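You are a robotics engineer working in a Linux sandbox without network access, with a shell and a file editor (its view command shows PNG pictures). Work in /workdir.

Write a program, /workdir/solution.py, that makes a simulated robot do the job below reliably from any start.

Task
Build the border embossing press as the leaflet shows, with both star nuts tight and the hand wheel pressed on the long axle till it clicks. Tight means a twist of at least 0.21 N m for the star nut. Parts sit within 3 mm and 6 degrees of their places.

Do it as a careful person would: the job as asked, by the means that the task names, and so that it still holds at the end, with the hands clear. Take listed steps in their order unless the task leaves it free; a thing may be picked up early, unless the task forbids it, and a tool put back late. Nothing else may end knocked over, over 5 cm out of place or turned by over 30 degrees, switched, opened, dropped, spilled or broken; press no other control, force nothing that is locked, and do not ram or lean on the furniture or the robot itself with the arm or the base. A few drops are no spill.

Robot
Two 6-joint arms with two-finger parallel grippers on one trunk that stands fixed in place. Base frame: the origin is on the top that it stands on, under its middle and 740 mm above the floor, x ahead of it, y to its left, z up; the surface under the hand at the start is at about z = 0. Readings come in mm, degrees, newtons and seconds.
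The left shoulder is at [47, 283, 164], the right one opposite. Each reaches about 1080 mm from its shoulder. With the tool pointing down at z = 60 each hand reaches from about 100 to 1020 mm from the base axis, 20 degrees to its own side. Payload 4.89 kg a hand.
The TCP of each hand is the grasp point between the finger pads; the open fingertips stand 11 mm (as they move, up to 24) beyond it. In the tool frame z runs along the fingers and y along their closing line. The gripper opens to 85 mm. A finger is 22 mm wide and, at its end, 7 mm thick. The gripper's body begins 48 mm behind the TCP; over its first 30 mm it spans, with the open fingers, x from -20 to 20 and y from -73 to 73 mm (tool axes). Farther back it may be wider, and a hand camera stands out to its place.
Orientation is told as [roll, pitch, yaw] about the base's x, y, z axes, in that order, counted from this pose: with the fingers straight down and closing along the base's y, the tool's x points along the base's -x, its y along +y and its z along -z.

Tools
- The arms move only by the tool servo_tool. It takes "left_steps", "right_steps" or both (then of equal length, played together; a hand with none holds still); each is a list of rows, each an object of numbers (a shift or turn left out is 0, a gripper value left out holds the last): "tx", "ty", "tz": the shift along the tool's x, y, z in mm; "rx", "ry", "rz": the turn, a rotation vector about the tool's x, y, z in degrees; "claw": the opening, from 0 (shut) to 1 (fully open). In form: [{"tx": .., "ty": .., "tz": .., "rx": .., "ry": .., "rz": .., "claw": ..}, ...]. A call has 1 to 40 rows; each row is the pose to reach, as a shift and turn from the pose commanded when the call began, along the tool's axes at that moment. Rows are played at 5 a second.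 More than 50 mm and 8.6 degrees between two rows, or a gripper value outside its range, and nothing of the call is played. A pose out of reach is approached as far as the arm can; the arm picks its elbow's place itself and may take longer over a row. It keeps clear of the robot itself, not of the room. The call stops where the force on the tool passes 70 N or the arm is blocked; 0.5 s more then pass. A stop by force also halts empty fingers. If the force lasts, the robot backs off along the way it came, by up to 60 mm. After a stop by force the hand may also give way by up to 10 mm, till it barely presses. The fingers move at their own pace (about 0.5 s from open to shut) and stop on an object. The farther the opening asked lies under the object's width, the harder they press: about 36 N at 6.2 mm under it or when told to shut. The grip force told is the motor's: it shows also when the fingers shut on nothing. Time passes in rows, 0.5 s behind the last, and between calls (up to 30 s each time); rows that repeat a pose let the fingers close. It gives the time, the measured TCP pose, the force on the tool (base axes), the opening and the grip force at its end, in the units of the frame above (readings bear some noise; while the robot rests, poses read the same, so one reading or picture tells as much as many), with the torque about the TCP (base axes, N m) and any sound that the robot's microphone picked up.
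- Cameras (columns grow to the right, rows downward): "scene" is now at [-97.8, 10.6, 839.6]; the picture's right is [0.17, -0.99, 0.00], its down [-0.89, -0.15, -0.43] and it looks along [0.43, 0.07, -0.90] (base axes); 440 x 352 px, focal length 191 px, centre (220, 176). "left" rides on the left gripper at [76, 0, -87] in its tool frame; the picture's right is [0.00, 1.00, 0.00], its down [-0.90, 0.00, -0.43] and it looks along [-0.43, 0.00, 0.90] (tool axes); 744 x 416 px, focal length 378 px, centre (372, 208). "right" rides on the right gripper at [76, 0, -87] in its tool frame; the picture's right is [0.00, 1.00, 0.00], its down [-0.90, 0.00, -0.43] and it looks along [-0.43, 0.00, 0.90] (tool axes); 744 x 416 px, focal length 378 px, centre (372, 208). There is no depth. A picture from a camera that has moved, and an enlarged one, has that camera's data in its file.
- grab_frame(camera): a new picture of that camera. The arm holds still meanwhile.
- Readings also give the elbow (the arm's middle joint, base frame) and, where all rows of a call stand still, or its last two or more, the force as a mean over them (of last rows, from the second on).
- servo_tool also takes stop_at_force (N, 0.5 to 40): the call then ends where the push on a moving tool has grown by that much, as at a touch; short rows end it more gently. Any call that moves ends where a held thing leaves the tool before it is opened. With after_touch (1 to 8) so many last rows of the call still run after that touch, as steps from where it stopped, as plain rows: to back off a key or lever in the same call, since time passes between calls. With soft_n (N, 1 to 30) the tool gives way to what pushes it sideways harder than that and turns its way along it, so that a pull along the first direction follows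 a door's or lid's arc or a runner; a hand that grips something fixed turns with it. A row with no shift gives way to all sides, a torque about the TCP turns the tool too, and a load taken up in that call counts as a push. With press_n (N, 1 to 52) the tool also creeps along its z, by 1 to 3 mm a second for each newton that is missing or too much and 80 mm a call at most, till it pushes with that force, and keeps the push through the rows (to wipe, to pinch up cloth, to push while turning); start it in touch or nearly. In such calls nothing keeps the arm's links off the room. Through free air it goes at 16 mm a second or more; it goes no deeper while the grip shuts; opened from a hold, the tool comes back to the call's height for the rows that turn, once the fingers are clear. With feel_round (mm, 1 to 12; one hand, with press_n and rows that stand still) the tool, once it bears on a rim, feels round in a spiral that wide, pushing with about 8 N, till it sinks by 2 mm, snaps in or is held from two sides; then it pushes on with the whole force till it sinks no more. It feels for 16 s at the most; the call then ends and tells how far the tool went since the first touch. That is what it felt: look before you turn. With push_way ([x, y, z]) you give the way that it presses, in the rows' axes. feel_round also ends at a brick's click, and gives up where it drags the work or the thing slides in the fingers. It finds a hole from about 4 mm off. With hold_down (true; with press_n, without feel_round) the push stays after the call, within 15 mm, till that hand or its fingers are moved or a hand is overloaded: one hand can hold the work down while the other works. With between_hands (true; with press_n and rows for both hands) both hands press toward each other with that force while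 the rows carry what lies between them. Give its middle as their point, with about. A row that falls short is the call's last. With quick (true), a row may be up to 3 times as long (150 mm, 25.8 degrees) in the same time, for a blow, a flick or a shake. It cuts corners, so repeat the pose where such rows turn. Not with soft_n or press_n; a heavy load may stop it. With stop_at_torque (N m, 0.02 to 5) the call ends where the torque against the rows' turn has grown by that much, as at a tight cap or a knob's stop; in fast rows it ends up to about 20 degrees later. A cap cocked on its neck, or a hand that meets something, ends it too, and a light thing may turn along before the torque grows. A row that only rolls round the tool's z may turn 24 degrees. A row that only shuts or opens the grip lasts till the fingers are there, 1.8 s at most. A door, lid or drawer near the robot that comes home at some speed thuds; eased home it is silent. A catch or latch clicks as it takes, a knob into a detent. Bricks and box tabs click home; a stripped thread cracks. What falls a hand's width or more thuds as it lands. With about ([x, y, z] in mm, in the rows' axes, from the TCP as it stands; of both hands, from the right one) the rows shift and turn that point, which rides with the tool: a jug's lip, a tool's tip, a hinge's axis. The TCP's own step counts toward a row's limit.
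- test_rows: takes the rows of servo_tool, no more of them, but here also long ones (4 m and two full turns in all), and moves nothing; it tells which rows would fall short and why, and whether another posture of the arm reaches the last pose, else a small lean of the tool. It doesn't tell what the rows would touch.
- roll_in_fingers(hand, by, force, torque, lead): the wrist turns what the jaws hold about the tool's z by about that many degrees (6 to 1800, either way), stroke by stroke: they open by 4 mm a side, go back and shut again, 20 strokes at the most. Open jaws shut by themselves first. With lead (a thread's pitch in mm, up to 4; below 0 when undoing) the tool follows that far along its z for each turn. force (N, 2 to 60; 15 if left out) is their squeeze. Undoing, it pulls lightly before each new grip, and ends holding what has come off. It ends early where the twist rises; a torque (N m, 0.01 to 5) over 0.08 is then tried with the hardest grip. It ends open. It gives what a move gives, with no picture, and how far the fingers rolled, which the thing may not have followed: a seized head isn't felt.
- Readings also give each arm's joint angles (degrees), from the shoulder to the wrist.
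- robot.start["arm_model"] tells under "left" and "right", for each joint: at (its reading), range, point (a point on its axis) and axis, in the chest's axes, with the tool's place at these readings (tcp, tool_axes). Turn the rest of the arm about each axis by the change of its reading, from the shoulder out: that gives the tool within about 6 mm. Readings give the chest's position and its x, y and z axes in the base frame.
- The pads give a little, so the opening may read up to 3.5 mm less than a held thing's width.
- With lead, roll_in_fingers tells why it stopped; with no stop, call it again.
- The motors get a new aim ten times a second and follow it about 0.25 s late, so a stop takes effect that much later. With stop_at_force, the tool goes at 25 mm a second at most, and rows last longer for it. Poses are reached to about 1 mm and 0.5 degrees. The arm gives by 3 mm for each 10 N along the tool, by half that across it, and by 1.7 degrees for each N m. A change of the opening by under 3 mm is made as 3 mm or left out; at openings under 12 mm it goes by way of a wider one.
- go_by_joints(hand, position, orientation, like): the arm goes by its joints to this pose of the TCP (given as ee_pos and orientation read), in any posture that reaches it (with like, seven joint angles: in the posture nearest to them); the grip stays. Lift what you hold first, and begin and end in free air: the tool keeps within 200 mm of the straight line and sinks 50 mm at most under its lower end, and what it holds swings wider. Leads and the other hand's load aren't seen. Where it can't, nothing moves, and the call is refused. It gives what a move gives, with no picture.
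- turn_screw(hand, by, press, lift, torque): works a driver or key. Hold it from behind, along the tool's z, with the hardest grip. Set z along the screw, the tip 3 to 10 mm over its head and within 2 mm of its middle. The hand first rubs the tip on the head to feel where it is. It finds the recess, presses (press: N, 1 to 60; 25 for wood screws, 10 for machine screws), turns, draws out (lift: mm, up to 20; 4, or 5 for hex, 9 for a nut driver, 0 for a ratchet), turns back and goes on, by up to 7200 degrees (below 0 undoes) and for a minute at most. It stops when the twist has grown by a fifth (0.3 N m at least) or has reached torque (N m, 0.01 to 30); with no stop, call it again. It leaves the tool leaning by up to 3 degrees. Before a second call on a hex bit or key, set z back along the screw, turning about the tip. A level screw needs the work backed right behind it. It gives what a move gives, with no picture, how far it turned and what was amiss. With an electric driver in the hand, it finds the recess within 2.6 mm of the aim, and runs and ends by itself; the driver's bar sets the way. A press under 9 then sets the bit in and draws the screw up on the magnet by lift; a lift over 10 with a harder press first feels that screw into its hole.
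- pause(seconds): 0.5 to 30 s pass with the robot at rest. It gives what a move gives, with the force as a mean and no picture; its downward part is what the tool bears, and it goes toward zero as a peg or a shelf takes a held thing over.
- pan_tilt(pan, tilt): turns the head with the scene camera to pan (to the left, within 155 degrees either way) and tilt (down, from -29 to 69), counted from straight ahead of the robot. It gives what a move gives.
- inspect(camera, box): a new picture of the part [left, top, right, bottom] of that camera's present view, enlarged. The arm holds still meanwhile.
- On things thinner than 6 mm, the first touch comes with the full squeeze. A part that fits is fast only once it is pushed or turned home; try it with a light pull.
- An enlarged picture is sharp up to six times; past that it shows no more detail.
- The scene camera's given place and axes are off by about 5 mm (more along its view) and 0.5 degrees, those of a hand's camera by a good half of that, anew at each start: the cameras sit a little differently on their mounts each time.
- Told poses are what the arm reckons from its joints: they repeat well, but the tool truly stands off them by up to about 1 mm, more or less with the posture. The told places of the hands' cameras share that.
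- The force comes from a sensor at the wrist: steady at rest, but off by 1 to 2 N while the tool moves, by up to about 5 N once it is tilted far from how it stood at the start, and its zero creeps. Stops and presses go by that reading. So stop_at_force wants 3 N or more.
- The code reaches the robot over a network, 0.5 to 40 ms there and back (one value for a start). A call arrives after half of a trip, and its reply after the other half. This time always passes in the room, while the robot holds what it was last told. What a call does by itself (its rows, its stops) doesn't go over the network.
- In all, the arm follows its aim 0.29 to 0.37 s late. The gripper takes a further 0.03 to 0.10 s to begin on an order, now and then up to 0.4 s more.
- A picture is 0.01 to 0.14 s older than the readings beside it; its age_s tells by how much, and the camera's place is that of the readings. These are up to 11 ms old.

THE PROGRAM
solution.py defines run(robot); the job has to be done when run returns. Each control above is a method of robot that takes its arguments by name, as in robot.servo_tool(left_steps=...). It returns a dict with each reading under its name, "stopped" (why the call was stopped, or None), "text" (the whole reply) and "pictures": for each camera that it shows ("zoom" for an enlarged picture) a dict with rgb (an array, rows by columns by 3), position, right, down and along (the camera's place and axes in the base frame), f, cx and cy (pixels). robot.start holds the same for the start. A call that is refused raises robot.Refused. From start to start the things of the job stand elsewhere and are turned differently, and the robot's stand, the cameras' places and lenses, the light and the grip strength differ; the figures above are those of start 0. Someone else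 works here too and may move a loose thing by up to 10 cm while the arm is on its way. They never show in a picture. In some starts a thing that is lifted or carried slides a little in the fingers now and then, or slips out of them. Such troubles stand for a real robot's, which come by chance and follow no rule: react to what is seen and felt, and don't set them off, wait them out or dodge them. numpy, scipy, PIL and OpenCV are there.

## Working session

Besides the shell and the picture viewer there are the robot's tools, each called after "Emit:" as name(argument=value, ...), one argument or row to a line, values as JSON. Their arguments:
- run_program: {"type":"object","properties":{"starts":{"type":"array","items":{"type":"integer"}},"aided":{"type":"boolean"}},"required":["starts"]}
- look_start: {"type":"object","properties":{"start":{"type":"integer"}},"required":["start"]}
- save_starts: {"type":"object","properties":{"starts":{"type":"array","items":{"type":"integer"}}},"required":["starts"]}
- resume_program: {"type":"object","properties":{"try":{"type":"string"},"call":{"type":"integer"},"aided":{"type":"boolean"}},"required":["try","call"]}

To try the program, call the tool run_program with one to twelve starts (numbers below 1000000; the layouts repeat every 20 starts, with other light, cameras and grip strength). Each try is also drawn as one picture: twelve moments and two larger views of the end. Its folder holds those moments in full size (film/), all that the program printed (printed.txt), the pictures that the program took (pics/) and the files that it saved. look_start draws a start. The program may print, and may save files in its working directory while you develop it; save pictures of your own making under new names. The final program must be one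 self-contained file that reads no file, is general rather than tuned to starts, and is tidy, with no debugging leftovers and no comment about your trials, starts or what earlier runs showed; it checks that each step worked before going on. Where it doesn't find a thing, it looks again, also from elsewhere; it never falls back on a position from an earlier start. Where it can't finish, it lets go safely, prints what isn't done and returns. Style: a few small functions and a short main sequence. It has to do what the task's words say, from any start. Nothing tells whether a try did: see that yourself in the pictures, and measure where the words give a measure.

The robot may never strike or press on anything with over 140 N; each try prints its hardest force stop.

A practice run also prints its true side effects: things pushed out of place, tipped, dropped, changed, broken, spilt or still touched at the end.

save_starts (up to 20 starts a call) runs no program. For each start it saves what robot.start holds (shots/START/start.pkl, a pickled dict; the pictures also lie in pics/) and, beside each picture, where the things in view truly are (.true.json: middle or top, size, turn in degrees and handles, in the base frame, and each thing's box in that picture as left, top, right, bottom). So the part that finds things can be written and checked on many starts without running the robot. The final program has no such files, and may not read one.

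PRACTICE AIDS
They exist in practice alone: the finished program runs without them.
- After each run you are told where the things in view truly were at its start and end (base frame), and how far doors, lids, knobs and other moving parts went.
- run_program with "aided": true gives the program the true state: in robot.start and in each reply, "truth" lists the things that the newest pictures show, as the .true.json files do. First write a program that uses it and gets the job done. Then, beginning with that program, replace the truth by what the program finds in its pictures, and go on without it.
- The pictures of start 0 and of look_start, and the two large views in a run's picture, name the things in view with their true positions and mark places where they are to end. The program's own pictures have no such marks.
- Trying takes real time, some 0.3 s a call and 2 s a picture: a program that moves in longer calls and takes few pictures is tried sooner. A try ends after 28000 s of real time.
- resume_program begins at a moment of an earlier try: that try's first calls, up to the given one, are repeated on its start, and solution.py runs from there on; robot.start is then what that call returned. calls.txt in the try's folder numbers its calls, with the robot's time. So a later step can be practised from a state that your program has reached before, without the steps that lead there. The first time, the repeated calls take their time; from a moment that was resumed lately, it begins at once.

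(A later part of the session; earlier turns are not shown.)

```bash
cd /workdir; for d in runs/054_*; do echo "== $d snaps $(grep -c 'heard: snap' $d/log.txt) torque-stops $(grep -c 'stopped: the twist' $d/log.txt)"; grep -E "^\[[0-9]+\]   # " $d/log.txt | grep -vE "test_rows|roll_in_fingers fingers rolled: [0-9]+ / strokes: [0-9]+( / stopped: the twist[^/]*)?$|heard: snap" | cut -c1-150; done
```

```text
== runs/054_start181 snaps 1 torque-stops 7
[303]   # servo_tool heard: thud / stopped in row 21 (left hand): the held thing left the tool; the commanded pose is now the measured one
[578]   # servo_tool stopped in row 11 (right hand): the held thing left the tool; the commanded pose is now the measured one
[629]   # roll_in_fingers fingers rolled: 720.0 / strokes: 6
[631]   # roll_in_fingers fingers rolled: 720.0 / strokes: 6
[633]   # roll_in_fingers fingers rolled: 720.0 / strokes: 6
[635]   # roll_in_fingers fingers rolled: 18.0 / strokes: 2 / stopped: the twist at the wrist rose to the torque asked for
[637]   # roll_in_fingers fingers rolled: 0.0 / strokes: 2 / stopped: the twist at the wrist rose to the torque asked for
[639]   # roll_in_fingers fingers rolled: 8.0 / strokes: 2 / stopped: the twist at the wrist rose to the torque asked for
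[641]   # roll_in_fingers fingers rolled: 17.0 / strokes: 2 / stopped: the twist at the wrist rose to the torque asked for
[678]   # roll_in_fingers heard: thud / fingers rolled: 160.0 / strokes: 2 / stopped: the grip shut on nothing
[731]   # roll_in_fingers fingers rolled: 720.0 / strokes: 6
[733]   # roll_in_fingers fingers rolled: 720.0 / strokes: 6
[735]   # roll_in_fingers fingers rolled: 720.0 / strokes: 6
[737]   # roll_in_fingers fingers rolled: 18.0 / strokes: 2 / stopped: the twist at the wrist rose to the torque asked for
[739]   # roll_in_fingers fingers rolled: 40.0 / strokes: 2
[741]   # roll_in_fingers fingers rolled: 0.0 / strokes: 2 / stopped: the twist at the wrist rose to the torque asked for
[743]   # roll_in_fingers fingers rolled: 0.0 / strokes: 2 / stopped: the twist at the wrist rose to the torque asked for
== runs/054_start182 snaps 1 torque-stops 4
[184]   # servo_tool heard: thud / stopped in row 8 (right hand): the held thing left the tool; the commanded pose is now the measured one
[275]   # servo_tool the left tool went since the first touch: [1.1, 0.5, -4.3] / stopped in row 2 (left hand): it sank and bears again, or is held fr
[552]   # servo_tool the right tool went since the first touch: [0.3, -1.1, -2.7] / stopped in row 2 (right hand): it sank and bears again, or is held
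[594]   # servo_tool the left tool went since the first touch: [-0.8, 0.2, 0.1] / stopped in row 2 (left hand): it sank and bears again, or is held fr
[596]   # roll_in_fingers fingers rolled: 720.0 / strokes: 6
[598]   # roll_in_fingers fingers rolled: 720.0 / strokes: 6
[600]   # roll_in_fingers fingers rolled: 720.0 / strokes: 6
[602]   # roll_in_fingers fingers rolled: 55.0 / strokes: 2 / stopped: the twist at the wrist rose to the torque asked for
[604]   # roll_in_fingers fingers rolled: 40.0 / strokes: 2
[606]   # roll_in_fingers fingers rolled: 8.0 / strokes: 2 / stopped: the twist at the wrist rose to the torque asked for
[608]   # roll_in_fingers fingers rolled: 40.0 / strokes: 2
[627]   # servo_tool stopped in row 1 (right hand): the held thing left the tool; the commanded pose is now the measured one
[644]   # roll_in_fingers fingers rolled: 720.0 / strokes: 6
[646]   # roll_in_fingers fingers rolled: 720.0 / strokes: 6
[648]   # roll_in_fingers fingers rolled: 720.0 / strokes: 6
[650]   # roll_in_fingers fingers rolled: 18.0 / strokes: 2 / stopped: the twist at the wrist rose to the torque asked for
[652]   # roll_in_fingers fingers rolled: 20.0 / strokes: 2 / stopped: the twist at the wrist rose to the torque asked for
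[654]   # roll_in_fingers fingers rolled: 40.0 / strokes: 1
[656]   # roll_in_fingers fingers rolled: 40.0 / strokes: 1
== runs/054_start183 snaps 1 torque-stops 5
[128]   # servo_tool heard: thud / stopped in row 7 (right hand): the held thing left the tool; the commanded pose is now the measured one
[155]   # servo_tool stopped in row 4 (right hand): the held thing left the tool; the commanded pose is now the measured one
[322]   # servo_tool the left tool went since the first touch: [0.0, -0.8, -0.1] / stopped in row 2 (left hand): it sank and bears again, or is held f
[387]   # servo_tool the left tool went since the first touch: [-0.8, 0.8, 0.0] / stopped in row 2 (left hand): it sank and bears again, or is held fr
[429]   # servo_tool the left tool went since the first touch: [1.3, 0.0, -3.6] / stopped in row 2 (left hand): it sank and bears again, or is held fr
[646]   # servo_tool the left tool went since the first touch: [-0.8, 0.2, 0.0] / stopped in row 2 (left hand): it sank and bears again, or is held fr
[648]   # roll_in_fingers fingers rolled: 720.0 / strokes: 6
[650]   # roll_in_fingers fingers rolled: 720.0 / strokes: 6
[652]   # roll_in_fingers fingers rolled: 720.0 / strokes: 6
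[654]   # roll_in_fingers fingers rolled: 53.0 / strokes: 2 / stopped: the twist at the wrist rose to the torque asked for
[656]   # roll_in_fingers fingers rolled: 40.0 / strokes: 2
[658]   # roll_in_fingers fingers rolled: 40.0 / strokes: 2
[660]   # roll_in_fingers fingers rolled: 40.0 / strokes: 2
[695]   # roll_in_fingers fingers rolled: 720.0 / strokes: 6
[697]   # roll_in_fingers fingers rolled: 720.0 / strokes: 6
[699]   # roll_in_fingers fingers rolled: 720.0 / strokes: 6
[701]   # roll_in_fingers fingers rolled: 0.0 / strokes: 2 / stopped: the twist at the wrist rose to the torque asked for
[703]   # roll_in_fingers fingers rolled: 8.0 / strokes: 2 / stopped: the twist at the wrist rose to the torque asked for
[705]   # roll_in_fingers fingers rolled: 17.0 / strokes: 2 / stopped: the twist at the wrist rose to the torque asked for
[707]   # roll_in_fingers fingers rolled: 22.0 / strokes: 2 / stopped: the twist at the wrist rose to the torque asked for
== runs/054_start184 snaps 1 torque-stops 6
[325]   # servo_tool the right tool went since the first touch: [-1.0, 0.8, 0.1] / stopped in row 2 (right hand): it sank and bears again, or is held 
[432]   # servo_tool the right tool went since the first touch: [-0.2, 1.3, -0.1]
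[571]   # roll_in_fingers fingers rolled: 720.0 / strokes: 6
[573]   # roll_in_fingers fingers rolled: 720.0 / strokes: 6
[575]   # roll_in_fingers fingers rolled: 720.0 / strokes: 6
[577]   # roll_in_fingers fingers rolled: 17.0 / strokes: 2 / stopped: the twist at the wrist rose to the torque asked for
[579]   # roll_in_fingers fingers rolled: 40.0 / strokes: 2
[581]   # roll_in_fingers fingers rolled: 40.0 / strokes: 2
[583]   # roll_in_fingers fingers rolled: 0.0 / strokes: 2 / stopped: the twist at the wrist rose to the torque asked for
[618]   # roll_in_fingers fingers rolled: 720.0 / strokes: 6
[620]   # roll_in_fingers fingers rolled: 720.0 / strokes: 6
[622]   # roll_in_fingers fingers rolled: 720.0 / strokes: 6
[624]   # roll_in_fingers fingers rolled: 7.0 / strokes: 2 / stopped: the twist at the wrist rose to the torque asked for
[626]   # roll_in_fingers fingers rolled: 15.0 / strokes: 2 / stopped: the twist at the wrist rose to the torque asked for
[628]   # roll_in_fingers fingers rolled: 16.0 / strokes: 2 / stopped: the twist at the wrist rose to the torque asked for
[630]   # roll_in_fingers fingers rolled: 7.0 / strokes: 2 / stopped: the twist at the wrist rose to the torque asked for
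== runs/054_start185 snaps 1 torque-stops 8
[562]   # roll_in_fingers fingers rolled: 720.0 / strokes: 6
[564]   # roll_in_fingers fingers rolled: 720.0 / strokes: 6
[566]   # roll_in_fingers fingers rolled: 720.0 / strokes: 6
[568]   # roll_in_fingers fingers rolled: 36.0 / strokes: 2 / stopped: the twist at the wrist rose to the torque asked for
[570]   # roll_in_fingers fingers rolled: 8.0 / strokes: 2 / stopped: the twist at the wrist rose to the torque asked for
[572]   # roll_in_fingers fingers rolled: 8.0 / strokes: 2 / stopped: the twist at the wrist rose to the torque asked for
[574]   # roll_in_fingers fingers rolled: 8.0 / strokes: 2 / stopped: the twist at the wrist rose to the torque asked for
[609]   # roll_in_fingers fingers rolled: 720.0 / strokes: 6
[611]   # roll_in_fingers fingers rolled: 720.0 / strokes: 6
[613]   # roll_in_fingers fingers rolled: 720.0 / strokes: 6
[615]   # roll_in_fingers fingers rolled: 6.0 / strokes: 2 / stopped: the twist at the wrist rose to the torque asked for
[617]   # roll_in_fingers fingers rolled: 19.0 / strokes: 2 / stopped: the twist at the wrist rose to the torque asked for
[619]   # roll_in_fingers fingers rolled: 20.0 / strokes: 2 / stopped: the twist at the wrist rose to the torque asked for
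[621]   # roll_in_fingers fingers rolled: 25.0 / strokes: 2 / stopped: the twist at the wrist rose to the torque asked for
== runs/054_start186 snaps 1 torque-stops 7
[333]   # servo_tool the left tool went since the first touch: [-0.1, -1.0, 0.0] / stopped in row 2 (left hand): it sank and bears again, or is held f
[540]   # servo_tool the left tool went since the first touch: [-0.1, 1.1, 0.2] / stopped in row 2 (left hand): it sank and bears again, or is held fr
[542]   # roll_in_fingers fingers rolled: 720.0 / strokes: 6
[544]   # roll_in_fingers fingers rolled: 720.0 / strokes: 6
[546]   # roll_in_fingers fingers rolled: 720.0 / strokes: 6
[548]   # roll_in_fingers fingers rolled: 49.0 / strokes: 2 / stopped: the twist at the wrist rose to the torque asked for
[550]   # roll_in_fingers fingers rolled: 0.0 / strokes: 2 / stopped: the twist at the wrist rose to the torque asked for
[552]   # roll_in_fingers fingers rolled: 9.0 / strokes: 2 / stopped: the twist at the wrist rose to the torque asked for
[554]   # roll_in_fingers fingers rolled: 9.0 / strokes: 2 / stopped: the twist at the wrist rose to the torque asked for
[609]   # roll_in_fingers fingers rolled: 720.0 / strokes: 6
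[611]   # roll_in_fingers fingers rolled: 720.0 / strokes: 6
[613]   # roll_in_fingers fingers rolled: 720.0 / strokes: 6
[615]   # roll_in_fingers fingers rolled: 9.0 / strokes: 2 / stopped: the twist at the wrist rose to the torque asked for
[617]   # roll_in_fingers fingers rolled: 19.0 / strokes: 2 / stopped: the twist at the wrist rose to the torque asked for
[619]   # roll_in_fingers fingers rolled: 40.0 / strokes: 1
[621]   # roll_in_fingers fingers rolled: 20.0 / strokes: 2 / stopped: the twist at the wrist rose to the torque asked for
== runs/054_start187 snaps 1 torque-stops 6
[265]   # servo_tool the left tool went since the first touch: [-0.9, 1.0, 0.1] / stopped in row 2 (left hand): it sank and bears again, or is held fr
[549]   # roll_in_fingers fingers rolled: 720.0 / strokes: 6
[551]   # roll_in_fingers fingers rolled: 720.0 / strokes: 6
[553]   # roll_in_fingers fingers rolled: 720.0 / strokes: 6
[555]   # roll_in_fingers fingers rolled: 7.0 / strokes: 2 / stopped: the twist at the wrist rose to the torque asked for
[557]   # roll_in_fingers fingers rolled: 8.0 / strokes: 2 / stopped: the twist at the wrist rose to the torque asked for
[559]   # roll_in_fingers fingers rolled: 8.0 / strokes: 2 / stopped: the twist at the wrist rose to the torque asked for
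[561]   # roll_in_fingers fingers rolled: 40.0 / strokes: 2
[601]   # roll_in_fingers fingers rolled: 720.0 / strokes: 6
[603]   # roll_in_fingers fingers rolled: 720.0 / strokes: 6
[605]   # roll_in_fingers fingers rolled: 720.0 / strokes: 6
[607]   # roll_in_fingers fingers rolled: 0.0 / strokes: 2 / stopped: the twist at the wrist rose to the torque asked for
[609]   # roll_in_fingers fingers rolled: 8.0 / strokes: 2 / stopped: the twist at the wrist rose to the torque asked for
[611]   # roll_in_fingers fingers rolled: 40.0 / strokes: 1
[613]   # roll_in_fingers fingers rolled: 18.0 / strokes: 2 / stopped: the twist at the wrist rose to the torque asked for
== runs/054_start188 snaps 1 torque-stops 8
[264]   # servo_tool the left tool went since the first touch: [-0.8, 1.0, 0.1] / stopped in row 2 (left hand): it sank and bears again, or is held fr
[519]   # roll_in_fingers fingers rolled: 720.0 / strokes: 6
[521]   # roll_in_fingers fingers rolled: 720.0 / strokes: 6
[523]   # roll_in_fingers fingers rolled: 720.0 / strokes: 6
[525]   # roll_in_fingers fingers rolled: 62.0 / strokes: 2 / stopped: the twist at the wrist rose to the torque asked for
[527]   # roll_in_fingers fingers rolled: 8.0 / strokes: 2 / stopped: the twist at the wrist rose to the torque asked for
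[529]   # roll_in_fingers fingers rolled: 8.0 / strokes: 2 / stopped: the twist at the wrist rose to the torque asked for
[531]   # roll_in_fingers fingers rolled: 8.0 / strokes: 2 / stopped: the twist at the wrist rose to the torque asked for
[567]   # roll_in_fingers fingers rolled: 720.0 / strokes: 6
[569]   # roll_in_fingers fingers rolled: 720.0 / strokes: 6
[571]   # roll_in_fingers fingers rolled: 720.0 / strokes: 6
[573]   # roll_in_fingers fingers rolled: 18.0 / strokes: 2 / stopped: the twist at the wrist rose to the torque asked for
[575]   # roll_in_fingers fingers rolled: 0.0 / strokes: 2 / stopped: the twist at the wrist rose to the torque asked for
[577]   # roll_in_fingers fingers rolled: 0.0 / strokes: 2 / stopped: the twist at the wrist rose to the torque asked for
[579]   # roll_in_fingers fingers rolled: 8.0 / strokes: 2 / stopped: the twist at the wrist rose to the torque asked for
== runs/054_start190 snaps 1 torque-stops 7
[99]   # servo_tool left hand out of reach, approached as far as the arm can: row 1 (row 1: the arm would meet the robot's body; short by 3.0 mm and 0
[100]   # servo_tool left hand out of reach, approached as far as the arm can: row 1 (row 1: the arm would meet the robot's body; short by 3.0 mm and 
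[101]   # servo_tool left hand out of reach, approached as far as the arm can: row 1 (row 1: the arm would meet the robot's body; short by 3.0 mm and 
[118]   # servo_tool heard: thud / stopped in row 11 (left hand): the held thing left the tool; the commanded pose is now the measured one
[274]   # servo_tool the left tool went since the first touch: [0.4, -1.1, 0.0] / stopped in row 2 (left hand): it sank and bears again, or is held fr
[454]   # servo_tool the left tool went since the first touch: [0.9, 1.1, 0.0] / stopped in row 2 (left hand): it sank and bears again, or is held fro
[604]   # servo_tool the left tool went since the first touch: [-0.5, -0.7, 0.1] / stopped in row 2 (left hand): it sank and bears again, or is held f
[606]   # roll_in_fingers fingers rolled: 720.0 / strokes: 6
[608]   # roll_in_fingers fingers rolled: 720.0 / strokes: 6
[610]   # roll_in_fingers fingers rolled: 720.0 / strokes: 6
[612]   # roll_in_fingers fingers rolled: 18.0 / strokes: 2 / stopped: the twist at the wrist rose to the torque asked for
[614]   # roll_in_fingers fingers rolled: 40.0 / strokes: 1
[616]   # roll_in_fingers fingers rolled: 0.0 / strokes: 2 / stopped: the twist at the wrist rose to the torque asked for
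[618]   # roll_in_fingers fingers rolled: 0.0 / strokes: 2 / stopped: the twist at the wrist rose to the torque asked for
[654]   # roll_in_fingers fingers rolled: 720.0 / strokes: 6
[656]   # roll_in_fingers fingers rolled: 720.0 / strokes: 6
[658]   # roll_in_fingers fingers rolled: 720.0 / strokes: 6
[660]   # roll_in_fingers fingers rolled: 0.0 / strokes: 2 / stopped: the twist at the wrist rose to the torque asked for
[662]   # roll_in_fingers fingers rolled: 7.0 / strokes: 2 / stopped: the twist at the wrist rose to the torque asked for
[664]   # roll_in_fingers fingers rolled: 7.0 / strokes: 2 / stopped: the twist at the wrist rose to the torque asked for
[666]   # roll_in_fingers fingers rolled: 17.0 / strokes: 2 / stopped: the twist at the wrist rose to the torque asked for
== runs/054_start201 snaps 1 torque-stops 5
[96]   # servo_tool heard: thud / stopped in row 6 (left hand): the held thing left the tool; the commanded pose is now the measured one
[159]   # servo_tool stopped in row 5 (right hand): the held thing left the tool; the commanded pose is now the measured one
[416]   # servo_tool stopped in row 9 (left hand): the held thing left the tool; the commanded pose is now the measured one
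[443]   # servo_tool heard: thud / stopped in row 15 (left hand): the held thing left the tool; the commanded pose is now the measured one
[732]   # roll_in_fingers fingers rolled: 720.0 / strokes: 6
[734]   # roll_in_fingers fingers rolled: 720.0 / strokes: 6
[736]   # roll_in_fingers fingers rolled: 720.0 / strokes: 6
[738]   # roll_in_fingers fingers rolled: 7.0 / strokes: 2 / stopped: the twist at the wrist rose to the torque asked for
[740]   # roll_in_fingers fingers rolled: 7.0 / strokes: 2 / stopped: the twist at the wrist rose to the torque asked for
[742]   # roll_in_fingers fingers rolled: 25.0 / strokes: 2 / stopped: the twist at the wrist rose to the torque asked for
[744]   # roll_in_fingers fingers rolled: 40.0 / strokes: 1
[778]   # roll_in_fingers fingers rolled: 720.0 / strokes: 6
[780]   # roll_in_fingers fingers rolled: 720.0 / strokes: 6
[782]   # roll_in_fingers fingers rolled: 720.0 / strokes: 6
[784]   # roll_in_fingers fingers rolled: 7.0 / strokes: 2 / stopped: the twist at the wrist rose to the torque asked for
[786]   # roll_in_fingers fingers rolled: 17.0 / strokes: 2 / stopped: the twist at the wrist rose to the torque asked for
[788]   # roll_in_fingers fingers rolled: 40.0 / strokes: 1
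[790]   # roll_in_fingers fingers rolled: 40.0 / strokes: 1
== runs/054_start202 snaps 1 torque-stops 5
[287]   # servo_tool the left tool went since the first touch: [0.1, -1.1, 0.0] / stopped in row 2 (left hand): it sank and bears again, or is held fr
[569]   # roll_in_fingers fingers rolled: 720.0 / strokes: 6
[571]   # roll_in_fingers fingers rolled: 720.0 / strokes: 6
[573]   # roll_in_fingers fingers rolled: 720.0 / strokes: 6
[575]   # roll_in_fingers fingers rolled: 17.0 / strokes: 2 / stopped: the twist at the wrist rose to the torque asked for
[577]   # roll_in_fingers fingers rolled: 19.0 / strokes: 2 / stopped: the twist at the wrist rose to the torque asked for
[579]   # roll_in_fingers fingers rolled: 0.0 / strokes: 2 / stopped: the twist at the wrist rose to the torque asked for
[581]   # roll_in_fingers fingers rolled: 40.0 / strokes: 2
[618]   # roll_in_fingers fingers rolled: 720.0 / strokes: 6
[620]   # roll_in_fingers fingers rolled: 720.0 / strokes: 6
[622]   # roll_in_fingers fingers rolled: 720.0 / strokes: 6
[624]   # roll_in_fingers fingers rolled: 7.0 / strokes: 2 / stopped: the twist at the wrist rose to the torque asked for
[626]   # roll_in_fingers fingers rolled: 40.0 / strokes: 2
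[628]   # roll_in_fingers fingers rolled: 19.0 / strokes: 2 / stopped: the twist at the wrist rose to the torque asked for
[630]   # roll_in_fingers fingers rolled: 40.0 / strokes: 1
== runs/054_start207 snaps 1 torque-stops 7
[261]   # servo_tool the left tool went since the first touch: [-0.1, -1.1, 0.0]
[286]   # servo_tool heard: thud / stopped in row 9 (left hand): the held thing left the tool; the commanded pose is now the measured one
[340]   # servo_tool the left tool went since the first touch: [-0.2, 0.4, -0.5] / stopped in row 2 (left hand): it sank and bears again, or is held f
[623]   # roll_in_fingers fingers rolled: 720.0 / strokes: 6
[625]   # roll_in_fingers fingers rolled: 720.0 / strokes: 6
[627]   # roll_in_fingers fingers rolled: 720.0 / strokes: 6
[629]   # roll_in_fingers fingers rolled: 22.0 / strokes: 2 / stopped: the twist at the wrist rose to the torque asked for
[631]   # roll_in_fingers fingers rolled: 7.0 / strokes: 2 / stopped: the twist at the wrist rose to the torque asked for
[633]   # roll_in_fingers fingers rolled: 16.0 / strokes: 2 / stopped: the twist at the wrist rose to the torque asked for
[635]   # roll_in_fingers fingers rolled: 40.0 / strokes: 2
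[677]   # roll_in_fingers fingers rolled: 720.0 / strokes: 6
[679]   # roll_in_fingers fingers rolled: 720.0 / strokes: 6
[681]   # roll_in_fingers fingers rolled: 720.0 / strokes: 6
[683]   # roll_in_fingers fingers rolled: 22.0 / strokes: 2 / stopped: the twist at the wrist rose to the torque asked for
[685]   # roll_in_fingers fingers rolled: 0.0 / strokes: 2 / stopped: the twist at the wrist rose to the torque asked for
[687]   # roll_in_fingers fingers rolled: 7.0 / strokes: 2 / stopped: the twist at the wrist rose to the torque asked for
[689]   # roll_in_fingers fingers rolled: 7.0 / strokes: 2 / stopped: the twist at the wrist rose to the torque asked for
```

```bash
cd /workdir && ls dev src && cat dev/build.sh && dev/build.sh final && wc -l solution.py && grep -n "note(\|keep(\|dump(\|# dev" solution.py; diff solution.py dev/final_v4.py && echo same
```

```text
dev:
D0r.npy
build.sh
dbg.py
dimfit.py
ds.py
ds_survey.py
ed.py
final_v1.py
final_v2.py
final_v3.py
final_v4.py
hangs.py
lg.sh
lib0.py
mock.py
models.py
mont.py
mounts.pkl
replay.py
s24.pkl
s24b.pkl
sheet.py
src_v1
t1.py
t2.py
t3.py
t4.py
t5.py
t6.py
t7.py
t8.py
t9.py
t_a.py
t_b.py
t_c.py
t_clut.py
t_d.py
t_e.py
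t_e2.py
t_e3.py
t_f.py
t_heaps.py
t_light.py
t_stage.py
t_wall.py
t_wall2.py
util.py
x1.py
x2.py
x_collect.py
x_drop.py
x_nut.py
x_nut2.py

src:
10_base.py
20_solid.py
25_parts.py
30_fit.py
35_search.py
40_arm.py
50_bench.py
60_plan.py
70_shop.py
80_build.py
#!/bin/bash
# build.sh [state.pkl]: dev build (optionally resuming); build.sh final: strips the dev lines
cd /workdir
if [ "$1" = final ]; then cat src/*.py | grep -vE '^\s*(note|keep|dump)\(|# dev$' | sed 's/builder.bench or builder.attempt/builder.attempt/' > solution.py
else cat src/*.py dev/dbg.py > solution.py; [ -n "$1" ] && echo "RESUME='/workdir/$1'" >> solution.py; fi
python3 -m py_compile solution.py && wc -l solution.py
2126 solution.py
2126 solution.py
same
```

Emit:
run_program(
  starts=[220,221,222,223,224,225,226,227,228,229],
  aided=false,
)

```text
start 220: the program ran to its end; ended at 1510 s after 668 calls; force stops 0; side effects: none; picture: runs/055_start220/film.png
truly, at the start (base frame, mm): brass block middle [290.0, 185.0, 17.0], turned -93.0 degrees; brass block middle [310.0, -106.0, 17.0], turned 79.0 degrees; white block middle [269.0, -58.0, 24.0], turned -64.0 degrees; white block middle [283.0, -160.0, 24.0], turned 161.0 degrees; black block middle [223.0, 291.0, 22.0], turned 176.0 degrees; black block middle [200.0, -195.0, 22.0], turned 129.0 degrees; rubber roller middle [440.0, 256.0, 24.0], turned 180.0 degrees; pattern roller middle [370.0, 265.0, 24.0], turned -180.0 degrees; top plate middle [440.0, -175.0, 21.0], turned -90.0 degrees; feed tray middle [330.0, -286.0, 34.0], turned 6.0 degrees; feed tray middle [300.0, 384.0, 34.0], turned -19.0 degrees; hand wheel middle [251.0, -294.0, 32.0], turned -141.0 degrees; star nut middle [469.0, -44.0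, 17.0], turned -40.0 degrees; star nut middle [416.0, -289.0, 17.0], turned 39.0 degrees; press leaflet middle [624.0, 102.0, 133.0], turned -91.0 degrees; press frame middle [355.0, 50.0, 70.0], turned -90.0 degrees
truly, at the end (base frame, mm): brass block middle [355.0, 104.0, 47.0], turned -90.0 degrees; white block middle [354.0, -3.0, 70.0], turned 90.0 degrees; black block middle [354.0, 104.0, 98.0], turned -90.0 degrees; black block middle [355.0, -3.0, 98.0], turned 90.0 degrees; rubber roller middle [354.0, 43.0, 55.0], turned 0.0 degrees; pattern roller middle [354.0, 50.0, 85.0], turned 0.0 degrees; top plate middle [355.0, 50.0, 116.0], turned -90.0 degrees; feed tray middle [405.0, 51.0, 52.0], turned 90.0 degrees; feed tray middle [304.0, 50.0, 52.0], turned -90.0 degrees; hand wheel middle [354.0, -26.0, 55.0], turned 169.0 degrees; star nut middle [374.0, 103.0, 128.0], turned -69.0 degrees; star nut middle [335.0, -3.0, 128.0], turned 59.0 degrees; napkin middle [381.0, 611.0, 27.0], its own corners [[279.0, 717.0, 45.0], [317.0, 580.0, 0.0], [472.0, 515.0, 8.0], [531.0, 596.0, 15.0]], 23% lying open; gold ribbon reel middle [646.0, -554.0, 30.0], turned 90.0 degrees; pink ribbon reel middle [650.0, -550.0, 10.0], turned 90.0 degrees; teal ribbon reel middle [670.0, -450.0, 10.0], turned 90.0 degrees
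The press is built.

start 221: the program ran to its end; ended at 1641 s after 738 calls; force stops 0; side effects: none; picture: runs/055_start221/film.png
truly, at the start (base frame, mm): brass block middle [290.0, 135.0, 17.0], turned -93.0 degrees; brass block middle [290.0, -135.0, 17.0], turned -87.0 degrees; white block middle [206.0, 149.0, 24.0], turned -37.0 degrees; white block middle [238.0, -125.0, 24.0], turned -40.0 degrees; black block middle [161.0, 231.0, 19.0], turned -83.0 degrees; rubber roller middle [440.0, 206.0, 24.0], turned 180.0 degrees; pattern roller middle [370.0, 215.0, 24.0], turned -180.0 degrees; top plate middle [440.0, -225.0, 21.0], turned -90.0 degrees; feed tray middle [360.0, -371.0, 34.0], turned 143.0 degrees; feed tray middle [436.0, 380.0, 34.0], turned 146.0 degrees; hand wheel middle [251.0, -344.0, 32.0], turned -141.0 degrees; star nut middle [370.0, -152.0, 17.0], turned -14.0 degrees; star nut middle [365.0, -268.0, 17.0], turned -95.0 degrees; press leaflet middle [633.0, -15.0, 133.0], turned -90.0 degrees; press frame middle [355.0, 0.0, 70.0], turned -90.0 degrees; blue project board middle [335.0, 0.0, 9.0], turned -90.0 degrees
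truly, at the end (base frame, mm): brass block middle [355.0, -53.0, 47.0], turned -90.0 degrees; brass block middle [355.0, 54.0, 47.0], turned -90.0 degrees; white block middle [354.0, 54.0, 70.0], turned -90.0 degrees; white block middle [355.0, -53.0, 70.0], turned -90.0 degrees; black block middle [355.0, 53.0, 98.0], turned 91.0 degrees; rubber roller middle [355.0, -8.0, 55.0], turned 0.0 degrees; pattern roller middle [355.0, 0.0, 85.0], turned -180.0 degrees; top plate middle [355.0, 1.0, 116.0], turned -90.0 degrees; feed tray middle [405.0, 0.0, 52.0], turned 90.0 degrees; feed tray middle [305.0, 0.0, 52.0], turned 90.0 degrees; hand wheel middle [355.0, -77.0, 55.0], turned 0.0 degrees; star nut middle [375.0, 53.0, 128.0], turned -15.0 degrees; star nut middle [335.0, -53.0, 128.0], turned -93.0 degrees; napkin middle [380.0, 561.0, 27.0], its own corners [[279.0, 667.0, 45.0], [317.0, 530.0, 0.0], [472.0, 466.0, 8.0], [531.0, 547.0, 15.0]], 23% lying open; gold ribbon reel middle [646.0, -604.0, 30.0], turned 90.0 degrees; patterned paper pad middle [615.0, 640.0, 5.0], turned -83.0 degrees
Hitch: the brass block has moved.
Hitch: the brass block was not where it had been.
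The press is built.

start 222: the program ran to its end; ended at 1684 s after 742 calls; force stops 0; side effects: none; picture: runs/055_start222/film.png
truly, at the start (base frame, mm): brass block middle [448.0, -277.0, 17.0], turned 7.0 degrees; white block middle [193.0, 227.0, 24.0], turned -49.0 degrees; white block middle [198.0, -68.0, 24.0], turned 49.0 degrees; black block middle [265.0, 261.0, 22.0], turned -17.0 degrees; black block middle [195.0, -169.0, 22.0], turned 53.0 degrees; rubber roller middle [440.0, 256.0, 24.0], turned 180.0 degrees; pattern roller middle [370.0, 265.0, 24.0], turned -180.0 degrees; top plate middle [440.0, -175.0, 21.0], turned -90.0 degrees; feed tray middle [356.0, -336.0, 34.0], turned -70.0 degrees; feed tray middle [331.0, 420.0, 34.0], turned 10.0 degrees; hand wheel middle [251.0, -294.0, 32.0], turned -141.0 degrees; press leaflet middle [621.0, 71.0, 133.0], turned -91.0 degrees; press frame middle [355.0, 50.0, 70.0], turned -90.0 degrees; blue project board middle [335.0, 50.0, 9.0], turned -90.0 degrees
truly, at the end (base frame, mm): white block middle [354.0, 104.0, 70.0], turned -90.0 degrees; white block middle [355.0, -3.0, 70.0], turned 90.0 degrees; black block middle [354.0, 104.0, 98.0], turned 90.0 degrees; black block middle [355.0, -3.0, 98.0], turned 90.0 degrees; rubber roller middle [355.0, 43.0, 55.0], turned -180.0 degrees; pattern roller middle [354.0, 51.0, 85.0], turned 0.0 degrees; top plate middle [354.0, 51.0, 116.0], turned -90.0 degrees; feed tray middle [305.0, 50.0, 52.0], turned -90.0 degrees; feed tray middle [404.0, 51.0, 52.0], turned -89.0 degrees; hand wheel middle [355.0, -26.0, 55.0], turned -180.0 degrees; star nut middle [374.0, 104.0, 128.0], turned 27.0 degrees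; star nut middle [335.0, -2.0, 128.0], turned 63.0 degrees; napkin middle [380.0, 611.0, 27.0], its own corners [[279.0, 717.0, 45.0], [317.0, 580.0, 0.0], [472.0, 516.0, 8.0], [531.0, 597.0, 15.0]], 23% lying open; gold ribbon reel middle [646.0, -554.0, 30.0], turned 90.0 degrees; pink ribbon reel middle [650.0, -550.0, 10.0], turned 90.0 degrees; teal ribbon reel middle [670.0, -450.0, 10.0], turned 90.0 degrees
Hitch: the fingers missed the star nut.
Hitch: the star nut was not where it had been.
The press is built.

start 223: the program ran to its end; ended at 1404 s after 626 calls; force stops 0; side effects: none; picture: runs/055_start223/film.png
truly, at the start (base frame, mm): brass block middle [371.0, 363.0, 17.0], turned 33.0 degrees; brass block middle [394.0, -184.0, 17.0], turned 138.0 degrees; white block middle [302.0, 269.0, 24.0], turned -18.0 degrees; white block middle [237.0, -21.0, 24.0], turned 99.0 degrees; black block middle [237.0, 312.0, 22.0], turned -97.0 degrees; black block middle [282.0, -300.0, 19.0], turned -34.0 degrees; rubber roller middle [490.0, 306.0, 24.0], turned 180.0 degrees; pattern roller middle [420.0, 315.0, 24.0], turned -180.0 degrees; top plate middle [490.0, -125.0, 21.0], turned -90.0 degrees; feed tray middle [445.0, -245.0, 34.0], turned -90.0 degrees; feed tray middle [477.0, 444.0, 34.0], turned -132.0 degrees; hand wheel middle [301.0, -244.0, 32.0], turned -141.0 degrees; star nut middle [377.0, -53.0, 17.0], turned 37.0 degrees; star nut middle [379.0, -249.0, 17.0], turned 50.0 degrees; press leaflet middle [674.0, 98.0, 133.0], turned -88.0 degrees; press frame middle [405.0, 100.0, 70.0], turned -90.0 degrees
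truly, at the end (base frame, mm): brass block middle [405.0, 154.0, 47.0], turned 90.0 degrees; white block middle [405.0, 154.0, 70.0], turned -90.0 degrees; white block middle [405.0, 47.0, 70.0], turned 90.0 degrees; black block middle [405.0, 153.0, 98.0], turned -90.0 degrees; black block middle [405.0, 47.0, 98.0], turned -90.0 degrees; rubber roller middle [405.0, 93.0, 55.0], turned 0.0 degrees; pattern roller middle [405.0, 101.0, 85.0], turned -180.0 degrees; top plate middle [405.0, 101.0, 116.0], turned -90.0 degrees; feed tray middle [455.0, 101.0, 52.0], turned -90.0 degrees; feed tray middle [355.0, 101.0, 52.0], turned -90.0 degrees; hand wheel middle [405.0, 24.0, 55.0], turned 1.0 degrees; star nut middle [424.0, 154.0, 128.0], turned 38.0 degrees; star nut middle [385.0, 47.0, 128.0], turned 59.0 degrees; napkin middle [431.0, 661.0, 27.0], its own corners [[329.0, 767.0, 45.0], [367.0, 630.0, 0.0], [522.0, 565.0, 8.0], [581.0, 646.0, 15.0]], 23% lying open; gold ribbon reel middle [696.0, -504.0, 30.0], turned 90.0 degrees; pink ribbon reel middle [700.0, -500.0, 10.0], turned 90.0 degrees
The press is built.

start 224: the program ran to its end; ended at 1396 s after 622 calls; force stops 0; side effects: none; picture: runs/055_start224/film.png
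truly, at the start (base frame, mm): brass block middle [391.0, 375.0, 17.0], turned -172.0 degrees; brass block middle [374.0, -314.0, 17.0], turned 48.0 degrees; white block middle [279.0, -117.0, 24.0], turned 101.0 degrees; white block middle [281.0, -190.0, 24.0], turned -176.0 degrees; black block middle [272.0, 252.0, 22.0], turned 134.0 degrees; black block middle [305.0, -301.0, 22.0], turned 21.0 degrees; rubber roller middle [490.0, 206.0, 24.0], turned 180.0 degrees; pattern roller middle [420.0, 215.0, 24.0], turned -180.0 degrees; top plate middle [490.0, -225.0, 21.0], turned -90.0 degrees; feed tray middle [497.0, -369.0, 34.0], turned 80.0 degrees; feed tray middle [497.0, 333.0, 34.0], turned -115.0 degrees; hand wheel middle [301.0, -344.0, 32.0], turned -141.0 degrees; star nut middle [381.0, -139.0, 17.0], turned 109.0 degrees; star nut middle [388.0, -261.0, 17.0], turned -132.0 degrees; press leaflet middle [677.0, -38.0, 133.0], turned -90.0 degrees; press frame middle [405.0, 0.0, 70.0], turned -90.0 degrees
truly, at the end (base frame, mm): brass block middle [405.0, 53.0, 47.0], turned 90.0 degrees; brass block middle [405.0, -53.0, 47.0], turned 90.0 degrees; white block middle [404.0, 53.0, 70.0], turned 90.0 degrees; white block middle [405.0, -54.0, 70.0], turned 90.0 degrees; black block middle [405.0, 53.0, 98.0], turned 90.0 degrees; rubber roller middle [404.0, -8.0, 55.0], turned 0.0 degrees; pattern roller middle [405.0, -1.0, 85.0], turned 180.0 degrees; top plate middle [405.0, 0.0, 116.0], turned -90.0 degrees; feed tray middle [354.0, 0.0, 52.0], turned 90.0 degrees; feed tray middle [454.0, -1.0, 52.0], turned -90.0 degrees; hand wheel middle [404.0, -77.0, 55.0], turned 179.0 degrees; star nut middle [425.0, 53.0, 128.0], turned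 88.0 degrees; star nut middle [385.0, -53.0, 128.0], turned -117.0 degrees; napkin middle [431.0, 561.0, 27.0], its own corners [[329.0, 667.0, 45.0], [367.0, 530.0, 0.0], [522.0, 465.0, 8.0], [581.0, 546.0, 15.0]], 23% lying open; gold ribbon reel middle [696.0, -604.0, 30.0], turned 90.0 degrees; patterned paper pad middle [665.0, 640.0, 5.0], turned -83.0 degrees
The press is built.

start 225: the program ran to its end; ended at 1665 s after 734 calls; force stops 0; side effects: none; picture: runs/055_start225/film.png
truly, at the start (base frame, mm): brass block middle [524.0, 389.0, 17.0], turned 110.0 degrees; brass block middle [358.0, -200.0, 17.0], turned -9.0 degrees; white block middle [216.0, 148.0, 20.0], turned 80.0 degrees; white block middle [232.0, -137.0, 24.0], turned 127.0 degrees; black block middle [298.0, 350.0, 22.0], turned 39.0 degrees; black block middle [206.0, -373.0, 11.0], turned -4.0 degrees; rubber roller middle [490.0, 206.0, 24.0], turned 180.0 degrees; pattern roller middle [420.0, 215.0, 24.0], turned -180.0 degrees; top plate middle [490.0, -225.0, 21.0], turned -90.0 degrees; feed tray middle [546.0, -360.0, 34.0], turned -179.0 degrees; feed tray middle [388.0, 333.0, 34.0], turned -23.0 degrees; hand wheel middle [301.0, -344.0, 32.0], turned -141.0 degrees; star nut middle [529.0, -62.0, 17.0], turned 28.0 degrees; star nut middle [357.0, -308.0, 17.0], turned 146.0 degrees; press leaflet middle [665.0, -40.0, 133.0], turned -90.0 degrees; press frame middle [405.0, 0.0, 70.0], turned -90.0 degrees
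truly, at the end (base frame, mm): brass block middle [405.0, 53.0, 47.0], turned -90.0 degrees; white block middle [405.0, 53.0, 70.0], turned 90.0 degrees; white block middle [405.0, -53.0, 70.0], turned 90.0 degrees; black block middle [405.0, 53.0, 98.0], turned -90.0 degrees; black block middle [404.0, -53.0, 98.0], turned -90.0 degrees; rubber roller middle [404.0, -8.0, 55.0], turned 0.0 degrees; pattern roller middle [405.0, 1.0, 85.0], turned -180.0 degrees; top plate middle [405.0, 1.0, 116.0], turned -90.0 degrees; feed tray middle [355.0, 0.0, 52.0], turned -90.0 degrees; feed tray middle [454.0, 0.0, 52.0], turned -90.0 degrees; hand wheel middle [404.0, -77.0, 55.0], turned 0.0 degrees; star nut middle [425.0, 53.0, 128.0], turned 11.0 degrees; star nut middle [385.0, -53.0, 128.0], turned 151.0 degrees; napkin middle [431.0, 561.0, 27.0], its own corners [[329.0, 667.0, 45.0], [367.0, 530.0, 0.0], [522.0, 465.0, 8.0], [581.0, 546.0, 15.0]], 23% lying open; gold ribbon reel middle [696.0, -604.0, 30.0], turned 90.0 degrees
Hitch: the black block has slipped.
Hitch: the black block has slipped.
The press is built.

start 226: the program ran to its end; ended at 1497 s after 672 calls; force stops 0; side effects: none; picture: runs/055_start226/film.png
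truly, at the start (base frame, mm): brass block middle [345.0, 247.0, 17.0], turned 101.0 degrees; brass block middle [389.0, -198.0, 17.0], turned -20.0 degrees; white block middle [248.0, 215.0, 24.0], turned -106.0 degrees; white block middle [259.0, -62.0, 24.0], turned 76.0 degrees; black block middle [287.0, 339.0, 22.0], turned -126.0 degrees; black block middle [237.0, -399.0, 13.0], turned -140.0 degrees; rubber roller middle [490.0, 256.0, 24.0], turned 180.0 degrees; pattern roller middle [420.0, 265.0, 24.0], turned -180.0 degrees; top plate middle [490.0, -175.0, 21.0], turned -90.0 degrees; feed tray middle [399.0, -307.0, 34.0], turned -170.0 degrees; feed tray middle [495.0, 414.0, 34.0], turned 176.0 degrees; hand wheel middle [301.0, -294.0, 32.0], turned -141.0 degrees; star nut middle [528.0, -76.0, 17.0], turned 168.0 degrees; star nut middle [565.0, -217.0, 13.0], turned -108.0 degrees; press leaflet middle [672.0, 62.0, 133.0], turned -90.0 degrees; press frame middle [405.0, 50.0, 70.0], turned -90.0 degrees
truly, at the end (base frame, mm): brass block middle [405.0, 104.0, 47.0], turned 90.0 degrees; white block middle [405.0, 104.0, 70.0], turned -90.0 degrees; white block middle [405.0, -3.0, 70.0], turned 90.0 degrees; black block middle [405.0, 104.0, 98.0], turned -90.0 degrees; black block middle [405.0, -3.0, 98.0], turned 90.0 degrees; rubber roller middle [405.0, 43.0, 55.0], turned 180.0 degrees; pattern roller middle [405.0, 51.0, 85.0], turned 180.0 degrees; top plate middle [405.0, 51.0, 116.0], turned -90.0 degrees; feed tray middle [455.0, 50.0, 52.0], turned -90.0 degrees; feed tray middle [354.0, 50.0, 52.0], turned 90.0 degrees; hand wheel middle [405.0, -26.0, 55.0], turned 180.0 degrees; star nut middle [424.0, 103.0, 128.0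], turned 5.0 degrees; star nut middle [385.0, -3.0, 128.0], turned 29.0 degrees; napkin middle [431.0, 611.0, 27.0], its own corners [[329.0, 717.0, 45.0], [367.0, 580.0, 0.0], [522.0, 515.0, 8.0], [581.0, 596.0, 15.0]], 23% lying open; gold ribbon reel middle [696.0, -554.0, 30.0], turned 90.0 degrees; pink ribbon reel middle [700.0, -550.0, 10.0], turned 90.0 degrees
The press is built.

start 227: the program ran to its end; ended at 1584 s after 689 calls; force stops 0; side effects: none; picture: runs/055_start227/film.png
truly, at the start (base frame, mm): brass block middle [290.0, 335.0, 17.0], turned -93.0 degrees; brass block middle [324.0, -158.0, 17.0], turned 71.0 degrees; white block middle [219.0, 82.0, 24.0], turned 46.0 degrees; black block middle [188.0, -229.0, 13.0], turned 34.0 degrees; rubber roller middle [440.0, 406.0, 24.0], turned 180.0 degrees; pattern roller middle [370.0, 415.0, 24.0], turned -180.0 degrees; top plate middle [440.0, -25.0, 21.0], turned -90.0 degrees; feed tray middle [417.0, -182.0, 34.0], turned 95.0 degrees; feed tray middle [543.0, 521.0, 21.0], turned -79.0 degrees; hand wheel middle [251.0, -144.0, 32.0], turned -141.0 degrees; star nut middle [377.0, 87.0, 17.0], turned -157.0 degrees; star nut middle [328.0, -108.0, 17.0], turned 176.0 degrees; press frame middle [355.0, 200.0, 70.0], turned -90.0 degrees; press leaflet middle [619.0, 154.0, 133.0], turned -89.0 degrees; blue project board middle [335.0, 200.0, 9.0], turned -90.0 degrees; napkin middle [381.0, 761.0, 27.0], its own corners [[279.0, 867.0, 45.0], [317.0, 730.0, 0.0], [472.0, 665.0, 8.0], [531.0, 746.0, 15.0]], 23% lying open
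truly, at the end (base frame, mm): brass block middle [355.0, 254.0, 47.0], turned 90.0 degrees; white block middle [355.0, 148.0, 70.0], turned -89.0 degrees; white block middle [354.0, 254.0, 70.0], turned 90.0 degrees; black block middle [354.0, 254.0, 98.0], turned -90.0 degrees; black block middle [354.0, 147.0, 98.0], turned -90.0 degrees; rubber roller middle [355.0, 193.0, 55.0], turned 0.0 degrees; pattern roller middle [354.0, 201.0, 85.0], turned -180.0 degrees; top plate middle [354.0, 200.0, 116.0], turned -90.0 degrees; feed tray middle [305.0, 200.0, 52.0], turned 90.0 degrees; feed tray middle [404.0, 200.0, 52.0], turned -90.0 degrees; hand wheel middle [355.0, 124.0, 55.0], turned 0.0 degrees; star nut middle [374.0, 254.0, 128.0], turned 95.0 degrees; star nut middle [335.0, 148.0, 128.0], turned 151.0 degrees; gold ribbon reel middle [646.0, -404.0, 30.0], turned 90.0 degrees; napkin middle [381.0, 761.0, 27.0], its own corners [[279.0, 867.0, 45.0], [317.0, 730.0, 0.0], [472.0, 665.0, 8.0], [531.0, 746.0, 15.0]], 23% lying open; pink ribbon reel middle [650.0, -400.0, 10.0], turned 90.0 degrees
The press is built.

start 228: the program ran to its end; ended at 1489 s after 662 calls; force stops 0; side effects: none; picture: runs/055_start228/film.png
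truly, at the start (base frame, mm): brass block middle [350.0, 268.0, 17.0], turned 79.0 degrees; brass block middle [541.0, -207.0, 17.0], turned -51.0 degrees; black block middle [316.0, 452.0, 22.0], turned 29.0 degrees; black block middle [233.0, -94.0, 22.0], turned 23.0 degrees; rubber roller middle [490.0, 356.0, 24.0], turned 180.0 degrees; pattern roller middle [420.0, 365.0, 24.0], turned -180.0 degrees; top plate middle [490.0, -75.0, 21.0], turned -90.0 degrees; feed tray middle [427.0, -237.0, 34.0], turned -54.0 degrees; feed tray middle [379.0, 479.0, 34.0], turned -1.0 degrees; hand wheel middle [301.0, -194.0, 32.0], turned -141.0 degrees; star nut middle [527.0, 120.0, 17.0], turned -60.0 degrees; star nut middle [368.0, -161.0, 17.0], turned 43.0 degrees; press frame middle [405.0, 150.0, 70.0], turned -90.0 degrees; press leaflet middle [671.0, 159.0, 133.0], turned -89.0 degrees; blue project board middle [385.0, 150.0, 9.0], turned -90.0 degrees; napkin middle [431.0, 711.0, 27.0], its own corners [[329.0, 817.0, 45.0], [367.0, 680.0, 0.0], [522.0, 615.0, 8.0], [581.0, 696.0, 15.0]], 23% lying open
truly, at the end (base frame, mm): brass block middle [405.0, 204.0, 47.0], turned 90.0 degrees; white block middle [404.0, 204.0, 70.0], turned -90.0 degrees; white block middle [405.0, 97.0, 70.0], turned -90.0 degrees; black block middle [404.0, 204.0, 98.0], turned -90.0 degrees; black block middle [405.0, 97.0, 98.0], turned 90.0 degrees; rubber roller middle [405.0, 143.0, 55.0], turned 180.0 degrees; pattern roller middle [405.0, 151.0, 85.0], turned -180.0 degrees; top plate middle [405.0, 151.0, 116.0], turned -90.0 degrees; feed tray middle [354.0, 150.0, 52.0], turned -90.0 degrees; feed tray middle [455.0, 151.0, 52.0], turned -90.0 degrees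; hand wheel middle [405.0, 74.0, 55.0], turned 180.0 degrees; star nut middle [425.0, 204.0, 128.0], turned -83.0 degrees; star nut middle [385.0, 98.0, 128.0], turned 27.0 degrees; napkin middle [431.0, 711.0, 27.0], its own corners [[329.0, 817.0, 45.0], [367.0, 680.0, 0.0], [522.0, 615.0, 8.0], [581.0, 696.0, 15.0]], 23% lying open; gold ribbon reel middle [696.0, -454.0, 30.0], turned 90.0 degrees; pink ribbon reel middle [700.0, -450.0, 10.0], turned 90.0 degrees
Hitch: the fingers missed the star nut.
Hitch: the star nut was not where it had been.
The press is built.

start 229: the program ran to its end; ended at 1433 s after 636 calls; force stops 0; side effects: none; picture: runs/055_start229/film.png
truly, at the start (base frame, mm): brass block middle [538.0, 384.0, 17.0], turned -57.0 degrees; brass block middle [340.0, -85.0, 17.0], turned -87.0 degrees; white block middle [232.0, 165.0, 24.0], turned -102.0 degrees; white block middle [181.0, -66.0, 15.0], turned -90.0 degrees; black block middle [320.0, 296.0, 22.0], turned 6.0 degrees; black block middle [230.0, -182.0, 22.0], turned -49.0 degrees; rubber roller middle [490.0, 256.0, 24.0], turned 180.0 degrees; pattern roller middle [420.0, 265.0, 24.0], turned -180.0 degrees; top plate middle [490.0, -175.0, 21.0], turned -90.0 degrees; feed tray middle [523.0, -379.0, 21.0], turned 40.0 degrees; feed tray middle [424.0, 457.0, 30.0], turned 52.0 degrees; hand wheel middle [301.0, -294.0, 32.0], turned -141.0 degrees; star nut middle [392.0, -80.0, 17.0], turned -4.0 degrees; star nut middle [384.0, -230.0, 17.0], turned -166.0 degrees; press leaflet middle [669.0, 68.0, 133.0], turned -91.0 degrees; press frame middle [405.0, 50.0, 70.0], turned -90.0 degrees
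truly, at the end (base frame, mm): white block middle [404.0, 104.0, 70.0], turned -90.0 degrees; white block middle [405.0, -3.0, 70.0], turned -89.0 degrees; black block middle [404.0, 104.0, 98.0], turned 90.0 degrees; black block middle [405.0, -3.0, 98.0], turned -90.0 degrees; rubber roller middle [405.0, 42.0, 55.0], turned 0.0 degrees; pattern roller middle [404.0, 51.0, 85.0], turned 0.0 degrees; top plate middle [404.0, 50.0, 116.0], turned -90.0 degrees; feed tray middle [354.0, 50.0, 52.0], turned 91.0 degrees; feed tray middle [454.0, 50.0, 52.0], turned 90.0 degrees; hand wheel middle [405.0, -27.0, 55.0], turned 1.0 degrees; star nut middle [424.0, 103.0, 128.0], turned -52.0 degrees; star nut middle [384.0, -3.0, 128.0], turned -175.0 degrees; napkin middle [431.0, 611.0, 27.0], its own corners [[329.0, 717.0, 45.0], [367.0, 580.0, 0.0], [522.0, 515.0, 8.0], [581.0, 596.0, 15.0]], 23% lying open; gold ribbon reel middle [696.0, -554.0, 30.0], turned 90.0 degrees; pink ribbon reel middle [700.0, -550.0, 10.0], turned 90.0 degrees
The press is built.
```

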